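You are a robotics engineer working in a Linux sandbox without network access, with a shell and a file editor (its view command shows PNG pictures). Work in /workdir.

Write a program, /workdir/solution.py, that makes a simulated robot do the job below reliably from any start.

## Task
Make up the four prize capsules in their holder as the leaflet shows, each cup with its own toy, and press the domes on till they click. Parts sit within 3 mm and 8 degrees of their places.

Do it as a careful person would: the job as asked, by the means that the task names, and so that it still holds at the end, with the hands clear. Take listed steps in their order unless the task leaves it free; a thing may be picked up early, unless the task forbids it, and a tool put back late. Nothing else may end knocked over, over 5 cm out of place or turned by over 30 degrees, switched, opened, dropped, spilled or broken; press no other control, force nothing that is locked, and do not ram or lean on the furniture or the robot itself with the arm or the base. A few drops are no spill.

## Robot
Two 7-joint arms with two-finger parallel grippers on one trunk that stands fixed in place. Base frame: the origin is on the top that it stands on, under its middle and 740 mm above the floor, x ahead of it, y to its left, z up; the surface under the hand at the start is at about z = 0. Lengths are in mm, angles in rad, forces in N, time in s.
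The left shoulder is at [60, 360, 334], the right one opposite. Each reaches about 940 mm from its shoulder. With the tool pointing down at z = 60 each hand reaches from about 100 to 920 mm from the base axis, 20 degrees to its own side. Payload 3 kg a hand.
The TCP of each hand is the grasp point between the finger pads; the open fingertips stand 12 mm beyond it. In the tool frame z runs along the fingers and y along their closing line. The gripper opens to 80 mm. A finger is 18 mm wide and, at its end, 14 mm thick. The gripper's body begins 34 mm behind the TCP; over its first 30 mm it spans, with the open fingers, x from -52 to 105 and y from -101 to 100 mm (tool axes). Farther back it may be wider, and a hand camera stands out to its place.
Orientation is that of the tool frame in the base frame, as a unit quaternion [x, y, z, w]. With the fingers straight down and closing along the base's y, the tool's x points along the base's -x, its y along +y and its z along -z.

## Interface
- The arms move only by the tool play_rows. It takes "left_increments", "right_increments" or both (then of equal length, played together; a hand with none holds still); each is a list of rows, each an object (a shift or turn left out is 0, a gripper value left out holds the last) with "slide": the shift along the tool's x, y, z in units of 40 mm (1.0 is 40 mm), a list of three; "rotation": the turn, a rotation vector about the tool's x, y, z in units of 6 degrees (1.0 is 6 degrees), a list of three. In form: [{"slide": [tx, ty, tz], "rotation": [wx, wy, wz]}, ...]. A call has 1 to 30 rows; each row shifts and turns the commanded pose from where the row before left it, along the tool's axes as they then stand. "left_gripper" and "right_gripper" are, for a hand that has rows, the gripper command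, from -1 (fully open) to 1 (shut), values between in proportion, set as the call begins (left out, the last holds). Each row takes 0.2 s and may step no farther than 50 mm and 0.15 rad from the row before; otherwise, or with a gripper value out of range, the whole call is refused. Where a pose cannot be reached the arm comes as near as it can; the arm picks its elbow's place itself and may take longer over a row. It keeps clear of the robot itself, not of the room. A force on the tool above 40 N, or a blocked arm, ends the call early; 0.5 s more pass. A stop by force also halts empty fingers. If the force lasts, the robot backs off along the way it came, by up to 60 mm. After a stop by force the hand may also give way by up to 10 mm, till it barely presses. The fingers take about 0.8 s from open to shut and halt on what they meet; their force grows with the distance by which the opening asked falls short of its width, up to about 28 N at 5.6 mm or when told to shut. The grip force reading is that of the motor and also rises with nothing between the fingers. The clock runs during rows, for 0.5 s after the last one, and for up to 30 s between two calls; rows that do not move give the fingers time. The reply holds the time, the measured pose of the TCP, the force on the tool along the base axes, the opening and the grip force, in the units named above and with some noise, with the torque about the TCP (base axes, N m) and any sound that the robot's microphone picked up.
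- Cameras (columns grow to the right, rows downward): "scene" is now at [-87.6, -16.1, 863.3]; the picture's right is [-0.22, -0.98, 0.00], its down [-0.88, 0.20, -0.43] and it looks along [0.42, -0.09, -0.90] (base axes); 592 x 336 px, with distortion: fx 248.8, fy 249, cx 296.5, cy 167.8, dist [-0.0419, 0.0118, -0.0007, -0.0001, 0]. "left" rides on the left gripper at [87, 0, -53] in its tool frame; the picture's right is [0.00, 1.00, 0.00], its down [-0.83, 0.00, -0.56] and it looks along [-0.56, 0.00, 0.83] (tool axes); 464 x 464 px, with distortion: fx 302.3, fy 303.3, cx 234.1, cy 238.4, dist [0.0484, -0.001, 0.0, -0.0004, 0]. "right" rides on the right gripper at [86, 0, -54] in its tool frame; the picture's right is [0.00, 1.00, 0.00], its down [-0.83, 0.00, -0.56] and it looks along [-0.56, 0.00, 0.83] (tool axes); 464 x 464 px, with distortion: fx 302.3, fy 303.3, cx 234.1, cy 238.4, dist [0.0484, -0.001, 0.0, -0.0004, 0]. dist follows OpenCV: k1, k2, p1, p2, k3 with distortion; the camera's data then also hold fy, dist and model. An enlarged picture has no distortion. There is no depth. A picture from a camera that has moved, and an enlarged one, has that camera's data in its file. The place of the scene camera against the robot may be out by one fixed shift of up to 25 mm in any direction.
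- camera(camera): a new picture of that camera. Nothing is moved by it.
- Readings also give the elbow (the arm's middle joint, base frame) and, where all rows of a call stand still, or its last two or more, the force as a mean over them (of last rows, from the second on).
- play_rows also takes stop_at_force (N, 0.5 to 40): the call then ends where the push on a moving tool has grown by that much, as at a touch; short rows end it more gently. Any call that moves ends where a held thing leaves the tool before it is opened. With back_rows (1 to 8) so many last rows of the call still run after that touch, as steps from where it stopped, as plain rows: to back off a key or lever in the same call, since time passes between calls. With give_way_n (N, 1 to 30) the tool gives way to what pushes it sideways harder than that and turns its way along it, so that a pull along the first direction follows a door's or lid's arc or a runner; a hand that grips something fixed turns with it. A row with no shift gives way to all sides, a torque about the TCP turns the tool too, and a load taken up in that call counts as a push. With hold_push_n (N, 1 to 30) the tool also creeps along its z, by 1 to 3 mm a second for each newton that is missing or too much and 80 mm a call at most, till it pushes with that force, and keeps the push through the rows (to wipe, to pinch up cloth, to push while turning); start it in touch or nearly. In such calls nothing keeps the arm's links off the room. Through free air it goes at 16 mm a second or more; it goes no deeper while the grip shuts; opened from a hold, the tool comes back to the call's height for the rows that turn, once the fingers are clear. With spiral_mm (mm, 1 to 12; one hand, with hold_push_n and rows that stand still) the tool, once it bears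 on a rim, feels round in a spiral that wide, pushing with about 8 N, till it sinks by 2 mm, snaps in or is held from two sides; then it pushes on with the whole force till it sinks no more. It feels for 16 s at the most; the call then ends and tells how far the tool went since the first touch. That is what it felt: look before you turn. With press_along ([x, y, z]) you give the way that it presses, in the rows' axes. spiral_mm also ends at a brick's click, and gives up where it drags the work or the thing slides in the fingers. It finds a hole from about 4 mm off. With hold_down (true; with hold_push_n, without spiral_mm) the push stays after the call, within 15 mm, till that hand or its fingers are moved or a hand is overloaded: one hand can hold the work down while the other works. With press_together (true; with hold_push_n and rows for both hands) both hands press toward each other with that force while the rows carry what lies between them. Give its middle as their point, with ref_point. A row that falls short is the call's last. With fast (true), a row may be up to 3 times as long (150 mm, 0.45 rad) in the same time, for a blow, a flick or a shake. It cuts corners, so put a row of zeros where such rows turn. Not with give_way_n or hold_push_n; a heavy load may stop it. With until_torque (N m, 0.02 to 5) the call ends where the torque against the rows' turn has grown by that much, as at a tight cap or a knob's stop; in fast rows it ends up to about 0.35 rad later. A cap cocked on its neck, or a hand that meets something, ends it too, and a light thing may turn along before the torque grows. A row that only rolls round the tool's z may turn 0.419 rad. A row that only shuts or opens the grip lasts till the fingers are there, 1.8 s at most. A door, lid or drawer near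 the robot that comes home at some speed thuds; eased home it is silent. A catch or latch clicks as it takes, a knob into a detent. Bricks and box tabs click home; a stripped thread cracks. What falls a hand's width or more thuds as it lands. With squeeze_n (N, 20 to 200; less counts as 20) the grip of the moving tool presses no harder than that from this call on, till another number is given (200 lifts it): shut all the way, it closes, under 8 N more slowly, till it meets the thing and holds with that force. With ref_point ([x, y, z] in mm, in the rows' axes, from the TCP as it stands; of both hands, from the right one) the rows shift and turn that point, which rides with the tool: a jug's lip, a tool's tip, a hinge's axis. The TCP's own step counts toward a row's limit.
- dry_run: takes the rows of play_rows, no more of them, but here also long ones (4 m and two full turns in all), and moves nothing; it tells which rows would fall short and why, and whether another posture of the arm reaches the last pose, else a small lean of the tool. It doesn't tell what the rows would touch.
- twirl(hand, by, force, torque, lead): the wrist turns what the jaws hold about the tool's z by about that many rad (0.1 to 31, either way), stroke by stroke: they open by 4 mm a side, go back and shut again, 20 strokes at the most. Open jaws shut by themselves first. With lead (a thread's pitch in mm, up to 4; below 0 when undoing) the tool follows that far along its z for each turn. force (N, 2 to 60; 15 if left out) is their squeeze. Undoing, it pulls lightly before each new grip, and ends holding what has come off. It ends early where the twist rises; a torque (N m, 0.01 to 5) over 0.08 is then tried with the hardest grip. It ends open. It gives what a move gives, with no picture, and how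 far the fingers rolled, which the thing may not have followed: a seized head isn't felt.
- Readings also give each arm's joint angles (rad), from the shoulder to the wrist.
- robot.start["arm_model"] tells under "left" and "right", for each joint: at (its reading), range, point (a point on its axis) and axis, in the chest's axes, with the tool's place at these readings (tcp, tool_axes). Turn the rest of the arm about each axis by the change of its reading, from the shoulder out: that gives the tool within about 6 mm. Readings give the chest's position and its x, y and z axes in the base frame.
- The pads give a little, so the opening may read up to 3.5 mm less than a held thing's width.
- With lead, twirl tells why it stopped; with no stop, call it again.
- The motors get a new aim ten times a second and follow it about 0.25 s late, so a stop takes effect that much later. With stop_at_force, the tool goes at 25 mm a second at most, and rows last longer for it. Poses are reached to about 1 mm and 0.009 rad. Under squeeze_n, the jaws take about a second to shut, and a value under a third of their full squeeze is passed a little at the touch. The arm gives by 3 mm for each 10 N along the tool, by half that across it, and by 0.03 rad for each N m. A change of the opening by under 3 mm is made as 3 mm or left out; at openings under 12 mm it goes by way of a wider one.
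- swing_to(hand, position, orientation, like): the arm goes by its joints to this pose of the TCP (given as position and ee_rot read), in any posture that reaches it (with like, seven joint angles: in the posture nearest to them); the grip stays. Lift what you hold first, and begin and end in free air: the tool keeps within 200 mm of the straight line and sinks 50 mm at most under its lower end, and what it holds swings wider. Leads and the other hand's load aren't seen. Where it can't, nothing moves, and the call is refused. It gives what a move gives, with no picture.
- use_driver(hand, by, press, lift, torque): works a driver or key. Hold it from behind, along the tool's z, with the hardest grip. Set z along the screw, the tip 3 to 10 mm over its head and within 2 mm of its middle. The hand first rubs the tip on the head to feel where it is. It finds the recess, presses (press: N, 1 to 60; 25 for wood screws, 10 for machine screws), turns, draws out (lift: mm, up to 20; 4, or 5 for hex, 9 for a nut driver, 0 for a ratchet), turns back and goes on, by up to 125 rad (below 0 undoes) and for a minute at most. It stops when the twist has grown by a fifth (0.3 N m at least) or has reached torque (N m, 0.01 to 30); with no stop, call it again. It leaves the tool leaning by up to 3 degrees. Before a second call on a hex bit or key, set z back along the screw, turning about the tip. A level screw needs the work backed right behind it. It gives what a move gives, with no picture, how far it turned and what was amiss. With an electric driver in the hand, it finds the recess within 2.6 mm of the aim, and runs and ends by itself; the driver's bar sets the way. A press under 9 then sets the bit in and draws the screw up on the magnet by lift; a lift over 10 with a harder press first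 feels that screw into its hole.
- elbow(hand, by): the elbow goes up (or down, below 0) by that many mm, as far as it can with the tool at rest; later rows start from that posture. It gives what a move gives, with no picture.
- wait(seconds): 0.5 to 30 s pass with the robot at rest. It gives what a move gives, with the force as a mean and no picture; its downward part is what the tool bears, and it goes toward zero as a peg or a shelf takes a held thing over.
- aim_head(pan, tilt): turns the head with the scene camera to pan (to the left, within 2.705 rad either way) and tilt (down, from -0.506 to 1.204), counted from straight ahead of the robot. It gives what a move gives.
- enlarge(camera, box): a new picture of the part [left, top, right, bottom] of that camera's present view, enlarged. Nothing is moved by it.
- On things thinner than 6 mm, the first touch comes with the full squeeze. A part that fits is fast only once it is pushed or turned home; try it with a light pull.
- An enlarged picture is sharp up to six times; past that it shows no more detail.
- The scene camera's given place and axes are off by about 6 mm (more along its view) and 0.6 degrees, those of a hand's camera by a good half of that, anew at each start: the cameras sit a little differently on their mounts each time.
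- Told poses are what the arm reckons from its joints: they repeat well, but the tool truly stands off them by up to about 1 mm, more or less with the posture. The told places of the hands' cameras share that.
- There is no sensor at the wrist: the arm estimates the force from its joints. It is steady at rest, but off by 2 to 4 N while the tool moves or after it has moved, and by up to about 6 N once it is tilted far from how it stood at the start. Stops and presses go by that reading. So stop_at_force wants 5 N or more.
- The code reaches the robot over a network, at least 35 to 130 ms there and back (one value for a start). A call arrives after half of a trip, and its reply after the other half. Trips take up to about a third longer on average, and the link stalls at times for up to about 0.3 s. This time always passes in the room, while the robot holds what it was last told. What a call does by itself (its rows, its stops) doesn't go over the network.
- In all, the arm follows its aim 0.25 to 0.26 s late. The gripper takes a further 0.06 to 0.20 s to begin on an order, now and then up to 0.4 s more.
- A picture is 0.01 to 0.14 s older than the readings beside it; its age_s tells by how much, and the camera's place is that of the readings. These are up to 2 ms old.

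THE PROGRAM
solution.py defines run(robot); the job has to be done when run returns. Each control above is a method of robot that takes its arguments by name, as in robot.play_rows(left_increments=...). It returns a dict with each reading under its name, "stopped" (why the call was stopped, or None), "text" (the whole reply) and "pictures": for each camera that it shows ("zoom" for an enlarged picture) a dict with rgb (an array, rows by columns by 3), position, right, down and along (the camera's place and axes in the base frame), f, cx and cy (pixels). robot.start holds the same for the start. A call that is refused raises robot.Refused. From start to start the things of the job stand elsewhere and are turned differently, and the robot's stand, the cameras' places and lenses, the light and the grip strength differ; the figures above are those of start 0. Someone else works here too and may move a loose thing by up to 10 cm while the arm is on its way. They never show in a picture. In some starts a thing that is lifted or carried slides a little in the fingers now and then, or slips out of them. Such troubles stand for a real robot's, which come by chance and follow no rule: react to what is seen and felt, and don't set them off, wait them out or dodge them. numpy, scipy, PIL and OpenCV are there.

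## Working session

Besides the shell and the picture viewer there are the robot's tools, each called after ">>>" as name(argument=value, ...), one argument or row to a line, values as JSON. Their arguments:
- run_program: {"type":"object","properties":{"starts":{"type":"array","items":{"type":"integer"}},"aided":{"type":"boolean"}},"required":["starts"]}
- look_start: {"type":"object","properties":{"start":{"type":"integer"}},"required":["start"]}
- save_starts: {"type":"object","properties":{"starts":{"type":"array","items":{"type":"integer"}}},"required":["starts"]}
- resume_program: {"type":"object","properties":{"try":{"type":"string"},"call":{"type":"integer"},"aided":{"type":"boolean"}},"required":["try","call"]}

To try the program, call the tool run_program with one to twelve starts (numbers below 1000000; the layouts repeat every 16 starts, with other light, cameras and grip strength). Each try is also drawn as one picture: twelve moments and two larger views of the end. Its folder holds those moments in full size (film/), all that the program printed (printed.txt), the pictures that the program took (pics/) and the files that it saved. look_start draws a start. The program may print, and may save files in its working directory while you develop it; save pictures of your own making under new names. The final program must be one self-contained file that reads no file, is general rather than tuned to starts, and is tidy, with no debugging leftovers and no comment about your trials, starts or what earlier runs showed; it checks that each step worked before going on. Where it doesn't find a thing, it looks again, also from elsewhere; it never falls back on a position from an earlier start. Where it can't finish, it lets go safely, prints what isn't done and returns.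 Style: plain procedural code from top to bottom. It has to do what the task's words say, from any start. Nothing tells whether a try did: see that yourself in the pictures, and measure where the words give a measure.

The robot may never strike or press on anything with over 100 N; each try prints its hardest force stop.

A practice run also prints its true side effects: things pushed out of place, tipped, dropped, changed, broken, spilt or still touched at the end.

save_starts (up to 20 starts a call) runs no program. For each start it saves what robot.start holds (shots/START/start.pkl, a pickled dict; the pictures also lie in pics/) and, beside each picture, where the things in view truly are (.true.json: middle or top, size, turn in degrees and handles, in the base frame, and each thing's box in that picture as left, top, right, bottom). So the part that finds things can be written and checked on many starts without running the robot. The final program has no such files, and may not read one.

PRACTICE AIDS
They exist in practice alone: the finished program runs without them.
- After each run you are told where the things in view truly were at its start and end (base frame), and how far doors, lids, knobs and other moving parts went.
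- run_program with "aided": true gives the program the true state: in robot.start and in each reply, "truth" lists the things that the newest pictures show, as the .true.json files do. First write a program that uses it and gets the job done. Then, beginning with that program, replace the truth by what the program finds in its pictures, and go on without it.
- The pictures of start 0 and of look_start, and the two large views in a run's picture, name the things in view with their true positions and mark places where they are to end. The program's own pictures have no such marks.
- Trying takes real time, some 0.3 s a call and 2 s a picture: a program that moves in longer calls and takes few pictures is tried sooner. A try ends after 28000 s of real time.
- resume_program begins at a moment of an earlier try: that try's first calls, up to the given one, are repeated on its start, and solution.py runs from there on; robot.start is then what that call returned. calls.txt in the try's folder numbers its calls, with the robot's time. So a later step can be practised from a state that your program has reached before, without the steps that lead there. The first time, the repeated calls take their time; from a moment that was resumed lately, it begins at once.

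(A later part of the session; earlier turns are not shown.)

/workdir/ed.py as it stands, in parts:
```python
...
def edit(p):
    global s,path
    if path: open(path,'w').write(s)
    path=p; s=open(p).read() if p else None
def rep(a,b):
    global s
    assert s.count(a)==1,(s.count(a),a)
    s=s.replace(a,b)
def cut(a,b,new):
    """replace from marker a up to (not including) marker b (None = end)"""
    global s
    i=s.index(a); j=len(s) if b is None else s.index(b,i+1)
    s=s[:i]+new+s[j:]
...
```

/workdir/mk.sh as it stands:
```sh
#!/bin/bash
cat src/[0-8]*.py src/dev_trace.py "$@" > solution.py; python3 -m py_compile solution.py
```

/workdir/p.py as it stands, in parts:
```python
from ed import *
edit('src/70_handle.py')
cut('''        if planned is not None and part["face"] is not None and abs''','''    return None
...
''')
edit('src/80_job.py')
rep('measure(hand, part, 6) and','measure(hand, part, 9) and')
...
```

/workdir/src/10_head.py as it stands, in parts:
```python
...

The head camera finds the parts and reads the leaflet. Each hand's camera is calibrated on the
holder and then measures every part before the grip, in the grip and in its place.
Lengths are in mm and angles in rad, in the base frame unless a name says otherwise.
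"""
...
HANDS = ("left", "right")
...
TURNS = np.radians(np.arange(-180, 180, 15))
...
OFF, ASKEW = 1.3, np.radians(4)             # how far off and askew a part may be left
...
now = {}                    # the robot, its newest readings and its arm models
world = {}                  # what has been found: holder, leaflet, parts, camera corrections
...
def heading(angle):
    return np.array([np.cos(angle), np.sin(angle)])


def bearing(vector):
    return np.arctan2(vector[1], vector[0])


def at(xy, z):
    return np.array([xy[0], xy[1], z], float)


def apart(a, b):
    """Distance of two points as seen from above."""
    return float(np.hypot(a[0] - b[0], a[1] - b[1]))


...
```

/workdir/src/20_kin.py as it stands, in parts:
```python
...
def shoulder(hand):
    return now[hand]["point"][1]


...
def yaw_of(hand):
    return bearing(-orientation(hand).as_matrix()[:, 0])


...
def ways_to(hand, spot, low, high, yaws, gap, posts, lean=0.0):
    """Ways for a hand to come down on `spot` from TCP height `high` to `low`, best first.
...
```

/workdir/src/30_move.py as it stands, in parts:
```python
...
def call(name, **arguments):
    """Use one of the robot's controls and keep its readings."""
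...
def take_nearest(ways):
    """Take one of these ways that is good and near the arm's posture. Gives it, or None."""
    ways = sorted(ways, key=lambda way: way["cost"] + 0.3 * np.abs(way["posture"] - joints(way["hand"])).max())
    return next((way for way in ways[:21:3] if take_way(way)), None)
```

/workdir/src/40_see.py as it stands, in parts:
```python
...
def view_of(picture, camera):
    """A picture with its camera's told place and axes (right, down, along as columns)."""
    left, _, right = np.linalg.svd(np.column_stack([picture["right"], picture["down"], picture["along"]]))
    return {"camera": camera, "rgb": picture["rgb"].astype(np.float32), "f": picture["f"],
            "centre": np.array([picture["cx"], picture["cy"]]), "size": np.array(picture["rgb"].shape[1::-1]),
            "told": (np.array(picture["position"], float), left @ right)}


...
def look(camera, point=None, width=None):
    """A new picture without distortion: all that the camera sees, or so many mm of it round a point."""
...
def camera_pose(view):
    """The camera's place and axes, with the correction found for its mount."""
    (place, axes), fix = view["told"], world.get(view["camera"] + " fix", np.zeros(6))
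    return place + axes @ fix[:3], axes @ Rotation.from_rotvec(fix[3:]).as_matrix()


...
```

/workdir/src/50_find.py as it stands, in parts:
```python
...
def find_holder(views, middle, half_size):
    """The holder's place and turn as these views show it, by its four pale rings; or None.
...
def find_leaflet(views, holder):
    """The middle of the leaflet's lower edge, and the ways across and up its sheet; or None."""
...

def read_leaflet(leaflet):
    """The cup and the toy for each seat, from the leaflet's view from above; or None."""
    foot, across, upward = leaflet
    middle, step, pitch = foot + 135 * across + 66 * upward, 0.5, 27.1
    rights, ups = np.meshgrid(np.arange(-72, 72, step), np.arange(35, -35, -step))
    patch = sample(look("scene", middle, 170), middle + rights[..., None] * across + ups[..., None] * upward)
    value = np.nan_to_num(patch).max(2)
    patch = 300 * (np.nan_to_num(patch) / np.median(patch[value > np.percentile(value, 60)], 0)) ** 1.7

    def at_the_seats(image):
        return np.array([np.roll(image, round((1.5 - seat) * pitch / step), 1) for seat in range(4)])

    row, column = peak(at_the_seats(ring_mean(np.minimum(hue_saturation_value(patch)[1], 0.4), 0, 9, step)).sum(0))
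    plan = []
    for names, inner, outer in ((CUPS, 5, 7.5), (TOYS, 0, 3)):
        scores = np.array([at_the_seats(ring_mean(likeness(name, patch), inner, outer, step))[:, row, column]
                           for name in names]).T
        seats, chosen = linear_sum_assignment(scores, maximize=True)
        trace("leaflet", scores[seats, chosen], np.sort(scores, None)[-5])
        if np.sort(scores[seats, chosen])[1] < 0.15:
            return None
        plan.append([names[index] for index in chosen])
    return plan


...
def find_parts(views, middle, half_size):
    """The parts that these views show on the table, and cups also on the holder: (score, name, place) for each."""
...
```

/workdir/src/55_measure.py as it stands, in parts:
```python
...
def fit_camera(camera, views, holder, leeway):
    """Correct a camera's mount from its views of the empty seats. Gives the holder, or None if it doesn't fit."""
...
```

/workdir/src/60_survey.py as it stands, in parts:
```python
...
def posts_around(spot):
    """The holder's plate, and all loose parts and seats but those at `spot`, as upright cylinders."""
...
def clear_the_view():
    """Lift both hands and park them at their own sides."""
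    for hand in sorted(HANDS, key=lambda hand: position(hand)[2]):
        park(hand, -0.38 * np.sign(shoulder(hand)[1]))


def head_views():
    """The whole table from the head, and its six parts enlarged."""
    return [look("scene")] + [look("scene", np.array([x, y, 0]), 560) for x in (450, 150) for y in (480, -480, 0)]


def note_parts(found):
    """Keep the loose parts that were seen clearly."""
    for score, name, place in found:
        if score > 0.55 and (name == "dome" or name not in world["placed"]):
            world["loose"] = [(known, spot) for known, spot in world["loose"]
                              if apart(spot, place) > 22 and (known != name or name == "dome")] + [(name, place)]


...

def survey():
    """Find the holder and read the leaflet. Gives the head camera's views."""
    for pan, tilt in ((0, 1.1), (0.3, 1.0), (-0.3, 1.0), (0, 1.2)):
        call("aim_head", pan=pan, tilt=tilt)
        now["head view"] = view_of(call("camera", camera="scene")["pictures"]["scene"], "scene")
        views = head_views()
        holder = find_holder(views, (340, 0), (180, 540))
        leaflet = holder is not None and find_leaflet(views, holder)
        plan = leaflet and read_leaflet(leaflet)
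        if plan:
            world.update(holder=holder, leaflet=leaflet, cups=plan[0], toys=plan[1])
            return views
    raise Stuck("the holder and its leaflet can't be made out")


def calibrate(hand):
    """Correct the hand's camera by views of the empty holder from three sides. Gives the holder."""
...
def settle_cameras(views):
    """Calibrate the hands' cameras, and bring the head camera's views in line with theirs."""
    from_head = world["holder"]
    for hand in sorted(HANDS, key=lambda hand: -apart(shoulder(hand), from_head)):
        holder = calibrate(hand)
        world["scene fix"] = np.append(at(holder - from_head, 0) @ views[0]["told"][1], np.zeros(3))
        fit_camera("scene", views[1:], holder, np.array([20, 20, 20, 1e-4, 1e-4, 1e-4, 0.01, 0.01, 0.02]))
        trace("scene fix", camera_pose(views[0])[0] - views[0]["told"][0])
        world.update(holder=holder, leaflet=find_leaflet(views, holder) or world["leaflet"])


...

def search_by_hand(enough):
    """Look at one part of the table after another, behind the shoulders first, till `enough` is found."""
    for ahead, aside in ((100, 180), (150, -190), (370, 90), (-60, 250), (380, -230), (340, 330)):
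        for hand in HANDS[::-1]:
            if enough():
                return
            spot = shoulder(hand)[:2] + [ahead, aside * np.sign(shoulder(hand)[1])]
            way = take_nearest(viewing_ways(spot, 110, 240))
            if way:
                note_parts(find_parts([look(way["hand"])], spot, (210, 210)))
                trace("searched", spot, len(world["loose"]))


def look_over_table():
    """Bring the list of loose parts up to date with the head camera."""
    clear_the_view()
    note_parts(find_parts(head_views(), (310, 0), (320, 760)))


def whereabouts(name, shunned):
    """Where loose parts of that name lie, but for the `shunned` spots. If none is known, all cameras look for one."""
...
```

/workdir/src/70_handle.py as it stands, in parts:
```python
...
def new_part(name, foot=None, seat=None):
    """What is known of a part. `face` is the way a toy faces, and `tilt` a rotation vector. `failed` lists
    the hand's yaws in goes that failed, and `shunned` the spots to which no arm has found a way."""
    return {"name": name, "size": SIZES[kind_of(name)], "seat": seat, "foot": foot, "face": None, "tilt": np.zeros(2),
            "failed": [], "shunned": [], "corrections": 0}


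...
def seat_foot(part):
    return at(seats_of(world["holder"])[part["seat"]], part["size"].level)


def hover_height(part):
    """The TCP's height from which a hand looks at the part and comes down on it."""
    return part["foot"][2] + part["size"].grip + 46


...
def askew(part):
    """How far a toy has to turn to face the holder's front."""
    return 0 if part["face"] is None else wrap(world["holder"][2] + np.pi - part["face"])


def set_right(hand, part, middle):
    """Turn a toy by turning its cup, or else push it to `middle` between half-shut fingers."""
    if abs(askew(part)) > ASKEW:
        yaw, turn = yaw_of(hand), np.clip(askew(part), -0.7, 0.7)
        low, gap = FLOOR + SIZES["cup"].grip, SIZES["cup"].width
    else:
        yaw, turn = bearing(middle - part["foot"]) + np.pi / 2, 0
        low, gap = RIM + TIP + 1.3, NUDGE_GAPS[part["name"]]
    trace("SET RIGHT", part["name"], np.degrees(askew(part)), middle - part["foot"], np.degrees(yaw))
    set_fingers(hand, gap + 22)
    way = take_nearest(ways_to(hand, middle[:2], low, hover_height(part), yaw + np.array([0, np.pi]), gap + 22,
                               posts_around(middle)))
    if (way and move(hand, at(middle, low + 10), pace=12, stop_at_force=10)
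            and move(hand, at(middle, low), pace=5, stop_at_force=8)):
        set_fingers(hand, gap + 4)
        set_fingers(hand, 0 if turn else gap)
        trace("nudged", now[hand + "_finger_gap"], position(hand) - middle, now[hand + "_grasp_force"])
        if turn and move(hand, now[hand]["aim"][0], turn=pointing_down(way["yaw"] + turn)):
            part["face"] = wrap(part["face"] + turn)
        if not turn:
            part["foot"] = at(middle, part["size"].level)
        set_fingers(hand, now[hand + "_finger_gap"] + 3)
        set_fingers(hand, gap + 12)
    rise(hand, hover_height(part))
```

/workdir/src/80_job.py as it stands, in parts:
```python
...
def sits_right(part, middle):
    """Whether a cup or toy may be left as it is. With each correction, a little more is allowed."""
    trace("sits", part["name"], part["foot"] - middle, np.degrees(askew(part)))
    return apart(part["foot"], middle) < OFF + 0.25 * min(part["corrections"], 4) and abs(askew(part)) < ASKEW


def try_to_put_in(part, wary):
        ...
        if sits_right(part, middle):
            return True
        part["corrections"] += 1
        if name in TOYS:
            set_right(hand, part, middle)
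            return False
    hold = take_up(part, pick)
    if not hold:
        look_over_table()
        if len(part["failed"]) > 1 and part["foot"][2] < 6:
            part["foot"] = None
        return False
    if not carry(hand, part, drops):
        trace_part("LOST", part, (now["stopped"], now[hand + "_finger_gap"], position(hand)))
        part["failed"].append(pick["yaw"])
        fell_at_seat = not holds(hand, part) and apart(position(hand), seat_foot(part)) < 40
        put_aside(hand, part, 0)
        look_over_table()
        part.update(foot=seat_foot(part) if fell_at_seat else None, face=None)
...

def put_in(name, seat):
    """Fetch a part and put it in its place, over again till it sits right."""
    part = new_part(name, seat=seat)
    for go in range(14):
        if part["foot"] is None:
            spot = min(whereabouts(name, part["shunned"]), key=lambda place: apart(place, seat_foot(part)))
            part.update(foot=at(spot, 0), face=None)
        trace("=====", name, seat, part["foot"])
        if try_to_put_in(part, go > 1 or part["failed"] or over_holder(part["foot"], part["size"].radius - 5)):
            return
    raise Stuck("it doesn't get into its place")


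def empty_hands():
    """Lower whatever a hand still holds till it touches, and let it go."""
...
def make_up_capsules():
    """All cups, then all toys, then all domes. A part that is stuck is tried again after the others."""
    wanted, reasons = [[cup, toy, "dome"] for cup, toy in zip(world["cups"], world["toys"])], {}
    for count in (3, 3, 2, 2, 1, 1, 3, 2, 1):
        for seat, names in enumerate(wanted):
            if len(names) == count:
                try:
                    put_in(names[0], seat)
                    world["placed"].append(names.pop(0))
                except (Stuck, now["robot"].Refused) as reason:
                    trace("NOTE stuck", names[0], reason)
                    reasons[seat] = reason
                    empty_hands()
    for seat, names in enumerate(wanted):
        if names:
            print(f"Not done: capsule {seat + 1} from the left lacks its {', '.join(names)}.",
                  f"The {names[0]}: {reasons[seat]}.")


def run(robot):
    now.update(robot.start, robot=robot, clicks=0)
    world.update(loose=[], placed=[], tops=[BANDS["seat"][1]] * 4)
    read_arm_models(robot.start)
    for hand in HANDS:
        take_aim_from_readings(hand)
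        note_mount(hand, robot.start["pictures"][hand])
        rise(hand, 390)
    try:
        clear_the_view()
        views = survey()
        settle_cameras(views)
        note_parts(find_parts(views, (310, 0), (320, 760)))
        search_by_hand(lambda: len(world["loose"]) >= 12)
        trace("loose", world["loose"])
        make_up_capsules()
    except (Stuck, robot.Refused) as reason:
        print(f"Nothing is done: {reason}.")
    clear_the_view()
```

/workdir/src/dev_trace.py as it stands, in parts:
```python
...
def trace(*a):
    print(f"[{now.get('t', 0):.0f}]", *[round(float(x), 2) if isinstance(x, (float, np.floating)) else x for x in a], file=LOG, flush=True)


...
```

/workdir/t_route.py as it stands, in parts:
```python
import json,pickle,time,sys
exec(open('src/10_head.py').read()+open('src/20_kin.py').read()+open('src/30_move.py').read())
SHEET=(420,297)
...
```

```bash
cd /workdir && sed -n 233,247p runs/057_start75/trace.txt | sed 's/  */ /g' | cut -c1-140; cp -r src src_bak57; cat > tmp_ed.py <<'EOF'
from ed import *
edit('src/10_head.py')
rep('''The head camera finds the parts and reads the leaflet. Each hand's camera is calibrated on the
holder and then measures every part before the grip, in the grip and in its place.
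''','''The head camera, or a hand's where there is no head, finds the parts and reads the leaflet. Each hand's
camera is calibrated on the holder and then measures every part before the grip, in the grip and in its place.
''')
edit('src/50_find.py')
rep('def read_leaflet(leaflet):','def read_leaflet(camera, leaflet):')
rep('look("scene", middle, 170)','look(camera, middle, 170)')
edit('src/60_survey.py')
rep('''def head_views():
    """The whole table from the head, and its six parts enlarged."""
    return [look("scene")] + [look("scene", np.array([x, y, 0]), 560) for x in (450, 150) for y in (480, -480, 0)]
''','''def table_views(camera):
    """All that a camera sees, and six parts of the table enlarged."""
    return [look(camera)] + [look(camera, np.array([x, y, 0]), 560) for x in (450, 150) for y in (480, -480, 0)]
''')
rep('''def survey():
    """Find the holder and read the leaflet. Gives the head camera's views."""
    for pan, tilt in ((0, 1.1), (0.3, 1.0), (-0.3, 1.0), (0, 1.2)):
        call("aim_head", pan=pan, tilt=tilt)
        now["head view"] = view_of(call("camera", camera="scene")["pictures"]["scene"], "scene")
        views = head_views()
        holder = find_holder(views, (340, 0), (180, 540))
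        leaflet = holder is not None and find_leaflet(views, holder)
        plan = leaflet and read_leaflet(leaflet)
''','''def lookouts():
    """Set up one camera after another to overlook the table: the head's, if there is a head, then the hands'."""
    if "head pan, tilt" in now:
        for pan, tilt in ((0, 1.1), (0.3, 1.0), (-0.3, 1.0)):
            call("aim_head", pan=pan, tilt=tilt)
            now["head view"] = view_of(call("camera", camera="scene")["pictures"]["scene"], "scene")
            yield "scene"
        del now["head view"]
    for ahead, aside in product((270, 220), (0, -170, 170, -320, 320)):
        way = take_nearest([way for hand in HANDS
                            for way in ways_to(hand, np.array([ahead, aside]), 400, 400, np.zeros(1), 80, [])])
        if way:
            yield way["hand"]


def survey():
    """Find the holder and read the leaflet. Gives the views that showed them."""
    for camera in lookouts():
        views = table_views(camera)
        holder = find_holder(views, (340, 0), (180, 540))
        leaflet = holder is not None and find_leaflet(views, holder)
        plan = leaflet and read_leaflet(camera, leaflet)
''')
rep('''    """Calibrate the hands' cameras, and bring the head camera's views in line with theirs."""
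    from_head = world["holder"]
    for hand in sorted(HANDS, key=lambda hand: -apart(shoulder(hand), from_head)):
        holder = calibrate(hand)
        world["scene fix"] = np.append(at(holder - from_head, 0) @ views[0]["told"][1], np.zeros(3))
        fit_camera("scene", views[1:], holder, np.array([20, 20, 20, 1e-4, 1e-4, 1e-4, 0.01, 0.01, 0.02]))
        trace("scene fix", camera_pose(views[0])[0] - views[0]["told"][0])
''','''    """Calibrate the hands' cameras, and bring the survey's views in line with theirs."""
    surveyed = world["holder"]
    for hand in sorted(HANDS, key=lambda hand: -apart(shoulder(hand), surveyed)):
        holder = calibrate(hand)
        if "head view" in now:
            world["scene fix"] = np.append(at(holder - surveyed, 0) @ views[0]["told"][1], np.zeros(3))
            fit_camera("scene", views[1:], holder, np.array([20, 20, 20, 1e-4, 1e-4, 1e-4, 0.01, 0.01, 0.02]))
        trace("scene fix", camera_pose(views[0])[0] - views[0]["told"][0], holder - surveyed)
''')
rep('''def search_by_hand(enough):
    """Look at one part of the table after another, behind the shoulders first, till `enough` is found."""
''','''def all_known():
    return len(world["loose"]) + len(world["placed"]) >= 12


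def look_over_table(enough=all_known):
    """Bring the list of loose parts up to date: with the head camera, and then with the hands' cameras
    over one stretch of the table after another, behind the shoulders first, till `enough` is found."""
    if "head view" in now:
        clear_the_view()
        note_parts(find_parts(table_views("scene"), (310, 0), (320, 760)))
''')
rep('''def look_over_table():
    """Bring the list of loose parts up to date with the head camera."""
    clear_the_view()
    note_parts(find_parts(head_views(), (310, 0), (320, 760)))


''','')
rep('''        look_over_table()
        search_by_hand(known)
''','''        look_over_table(known)
''')
edit('src/70_handle.py')
rep('''        yaw, turn = yaw_of(hand), np.clip(askew(part), -0.7, 0.7)
''','''        yaws, turn = TURNS, np.clip(askew(part), -0.7, 0.7)
''')
rep('''        yaw, turn = bearing(middle - part["foot"]) + np.pi / 2, 0
''','''        yaws, turn = bearing(middle - part["foot"]) + np.array([-np.pi / 2, np.pi / 2]), 0
''')
rep('''    way = take_nearest(ways_to(hand, middle[:2], low, hover_height(part), yaw + np.array([0, np.pi]), gap + 22,
                               posts_around(middle)))
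''','''    way = take_nearest(ways_to(hand, middle[:2], low, hover_height(part), yaws, gap + 22, posts_around(middle)))
''')
rep('middle - part["foot"], np.degrees(yaw))','middle - part["foot"])')
edit('src/80_job.py')
rep('''    return apart(part["foot"], middle) < OFF + 0.25 * min(part["corrections"], 4) and abs(askew(part)) < ASKEW
''','''    slack = 1 + 0.18 * min(part["corrections"], 4)
    return apart(part["foot"], middle) < slack * OFF and abs(askew(part)) < slack * ASKEW
''')
rep('''def put_in(name, seat):
    """Fetch a part and put it in its place, over again till it sits right."""
    part = new_part(name, seat=seat)
    for go in range(14):
        if part["foot"] is None:
            spot = min(whereabouts(name, part["shunned"]), key=lambda place: apart(place, seat_foot(part)))
            part.update(foot=at(spot, 0), face=None)
        trace("=====", name, seat, part["foot"])
''','''def put_in(part):
    """Fetch a part and put it in its place, over again till it sits right."""
    part["shunned"] = []
    for go in range(14):
        if part["foot"] is None:
            spot = min(whereabouts(part["name"], part["shunned"]), key=lambda place: apart(place, seat_foot(part)))
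            part.update(foot=at(spot, 0), face=None)
        trace("=====", part["name"], part["seat"], part["foot"])
''')
cut('    wanted, reasons = ','def run(robot)','''    wanted = [[new_part(name, seat=seat) for name in (*pair, "dome")]
              for seat, pair in enumerate(zip(world["cups"], world["toys"]))]
    reasons = {}
    for count in (3, 3, 2, 2, 1, 1, 3, 2, 1):
        for seat, parts in enumerate(wanted):
            if len(parts) == count:
                try:
                    put_in(parts[0])
                    world["placed"].append(parts.pop(0)["name"])
                except (Stuck, now["robot"].Refused) as reason:
                    trace("NOTE stuck", parts[0]["name"], reason)
                    reasons[seat] = reason
                    empty_hands()
    for seat, parts in enumerate(wanted):
        if parts:
            print(f"Not done in capsule {seat + 1} from the left: {', '.join(part['name'] for part in parts)}.",
                  f"The {parts[0]['name']}: {reasons[seat]}.")


''')
rep('''        views = survey()
        settle_cameras(views)
        note_parts(find_parts(views, (310, 0), (320, 760)))
        search_by_hand(lambda: len(world["loose"]) >= 12)
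''','''        settle_cameras(survey())
        look_over_table()
''')
edit(None)
EOF
cat ed.py; python3 tmp_ed.py && grep -n "search_by_hand\|head_views" src/*.py; sed -n '/^def make_up/,$p' src/80_job.py | tail -26
cat > e28.py <<'EOF'


plain_lookouts = lookouts


def lookouts():
    now.pop("head pan, tilt", None)
    yield from plain_lookouts()
EOF
./mk.sh e28.py
```

```text
[345] gripped 23.0 [ 0.21 0.16 -0.2 ]
[347] route 1
[348] swing right [340. -50. 92.] [ 0.84 0.14 -0. 2.67 0. 0.33 0.83] [ 0.8 0.14 0.04 2.67 -0.02 0.34 0.84] None
[348] under seat [-0.09 0.32 0. ] 0.53
[348] under cup [ 0.26 0.62 -0. ] 0.83
[348] face frog [340.01 -50.18 60.9 ] -179.7 True | err [ 1.01 -0.18 -0.1 ] tilt 0 yaw err -0.7
[348] held [-0.18 0.18 -0. ] -0.22
[348] over frog [340.01 -50.18 60.9 ] -179.7 0 | err [ 1.01 -0.18 -0.1 ] tilt 0 yaw err -0.7
[350] STOPPED play_rows stopped in row 4 (right hand): the held thing left the tool; the commanded pose is now the measured one
[350] line up 0.24 0.4
[350] down [-0.09 -0.22 26.4 ] stopped in row 4 (right hand): the held thing left the tool; the commanded pose is now the measured one 13.3
[356] face frog [340.63 -42.26 16. ] -171.1 True | err [ 0.63 -0.26 0. ] tilt 0 yaw err -0.1
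[356] under seat [ 0.04 -0.07 0. ] 0.51
[356] under cup [0.83 0.41 0. ] 1.0
[356] sits frog [ 0.15 7.67 -0. ] -8.64
path=None; s=None
def edit(p):
    global s,path
    if path: open(path,'w').write(s)
    path=p; s=open(p).read() if p else None
def rep(a,b):
    global s
    assert s.count(a)==1,(s.count(a),a)
    s=s.replace(a,b)
def cut(a,b,new):
    """replace from marker a up to (not including) marker b (None = end)"""
    global s
    i=s.index(a); j=len(s) if b is None else s.index(b,i+1)
    s=s[:i]+new+s[j:]
import atexit; 
                    trace("NOTE stuck", parts[0]["name"], reason)
                    reasons[seat] = reason
                    empty_hands()
    for seat, parts in enumerate(wanted):
        if parts:
            print(f"Not done in capsule {seat + 1} from the left: {', '.join(part['name'] for part in parts)}.",
                  f"The {parts[0]['name']}: {reasons[seat]}.")


def run(robot):
    now.update(robot.start, robot=robot, clicks=0)
    world.update(loose=[], placed=[], tops=[BANDS["seat"][1]] * 4)
    read_arm_models(robot.start)
    for hand in HANDS:
        take_aim_from_readings(hand)
        note_mount(hand, robot.start["pictures"][hand])
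        rise(hand, 390)
    try:
        clear_the_view()
        settle_cameras(survey())
        look_over_table()
        trace("loose", world["loose"])
        make_up_capsules()
    except (Stuck, robot.Refused) as reason:
        print(f"Nothing is done: {reason}.")
    clear_the_view()
```

>>> run_program(
  starts=[77],
  aided=true,
)

```text
start 77: the program ran to its end; ended at 589 s after 405 calls; force stops 0; side effects: none; picture: runs/061_start77/film.png
truly, at the start (base frame, mm): pink capsule cup middle [81.0, 93.0, 13.0], turned -43.0 degrees; blue capsule cup middle [444.0, 70.0, 13.0], turned -176.0 degrees; toy cat middle [518.0, 377.0, 18.0], turned -159.0 degrees; orange capsule cup middle [433.0, 288.0, 13.0], turned 9.0 degrees; purple capsule cup middle [246.0, 430.0, 13.0], turned 5.0 degrees; toy frog middle [234.0, 263.0, 15.0], turned 78.0 degrees; clear capsule dome middle [185.0, -147.0, 16.0], turned 89.0 degrees; capsule leaflet middle [625.0, 97.0, 133.0], turned -83.0 degrees
truly, at the end (base frame, mm): pink capsule cup middle [340.0, 190.0, 25.0], turned 152.0 degrees; blue capsule cup middle [340.0, 110.0, 25.0], turned -162.0 degrees; toy cat middle [341.0, 110.0, 34.0], turned -90.0 degrees; orange capsule cup middle [340.0, 30.0, 25.0], turned 54.0 degrees; purple capsule cup middle [339.0, -50.0, 25.0], turned 141.0 degrees; toy frog middle [339.0, -50.0, 31.0], turned -90.0 degrees; clear capsule dome middle [340.0, 190.0, 50.0], turned 27.0 degrees; clear capsule dome middle [339.0, -50.0, 50.0], turned -57.0 degrees; dish cloth middle [551.0, -799.0, 41.0], its own corners [[392.0, -954.0, 41.0], [695.0, -957.0, 42.0], [703.0, -653.0, 41.0], [401.0, -651.0, 41.0]], 100% lying open
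```

```bash
cd /workdir && head -c 3500 runs/061_start77/trace.txt | grep -av "swing\|route" | sed 's/  */ /g' | cut -c1-130 | head -24; grep -a "searched" runs/061_start77/trace.txt | tr '\n' ' '; python3 sm.py 061
```

```text
[10] holder (35.40927, array([334. , 67.5, 0. ]))
[10] leaflet width 437.1
[10] leaflet [1. 1. 1. 0.97] 0.0
[10] leaflet [1. 0.58 0.99 0.77] 0.16
[15] holder (31.036766, array([335.5, 69. , 0. ]))
[24] votes [0.23 0.98 0.96 0.93 0.43 0.97 0.97 0.48 0.82 0.91 0.95 0.24]
[24] fit 0.95
[24] calibrated right 3 [340.19 69.89 -0. ] 1 [ 0.32 0.87 2.82 -0.55 0.04 0.04]
[24] scene fix [ 2.31 0.32 -1.84] [ 6.19 2.39 -0. ]
[24] leaflet width 441.08
[32] holder (31.982914, array([335.69, 71.39, 0. ]))
[42] votes [0.27 0.99 0.97 0.92 0.44 0.99 0.98 0.48 0.88 0.95 0.97 0.22]
[42] fit 0.96
[42] calibrated left 3 [340.05 70.29 -0. ] 1 [-2.18 2.92 2.18 -0.07 -0.03 0.03]
[42] scene fix [ 2.31 0.32 -1.84] [ 6.05 2.79 -0. ]
[42] leaflet width 441.08
[55] searched [ 159.9 -540.1] 0
[66] searched [159.9 539.9] 1
[55] searched [ 159.9 -540.1] 0 [66] searched [159.9 539.9] 1 [73] searched [ 209.9 -170.1] 5 [76] searched [209.9 169.9] 8 [86] searched [ 429.9 -450.1] 8 [94] searched [429.9 449.9] 10 [105] searched [  -0.1 -610.1] 10 [118] searched [ -0.1 609.9] 10 [129] searched [ 439.9 -130.1] 12 ## runs/061_start77 
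[363] refused  <frog 3 >
cup 0.4 dol 0.4/0 dom 0.4 | cup 0.3 cat 0.9/0 dom 0.3 | cup 0.3 chi 1.6/-1 dom 0.3 | cup 0.9 fro 0.9/0 dom 0.9 [589]
```

```bash
cd /workdir && cat > e29.py <<'EOF'


plain_line_up, BENT = line_up, set()


def line_up(hand, hold, goal, yaw, within):
    key = round(goal[1] / 40)
    if hold[1] is not None and not any(abs(key - k) < 2 for k in BENT):
        BENT.add(key)
        rng = np.random.default_rng(int(abs(goal[0] * 1e6)) % 100000)
        off, turn = rng.uniform(0, 6.5) * heading(rng.uniform(0, 6.3)), rng.choice([0, 1, -1]) * rng.uniform(0.1, 0.35)
        trace("BEND", off, np.degrees(turn))
        goal, yaw = goal + at(off, 0), yaw + turn
    return plain_line_up(hand, hold, goal, yaw, within)
EOF
./mk.sh e28.py e29.py
```

```text
(no output)
```

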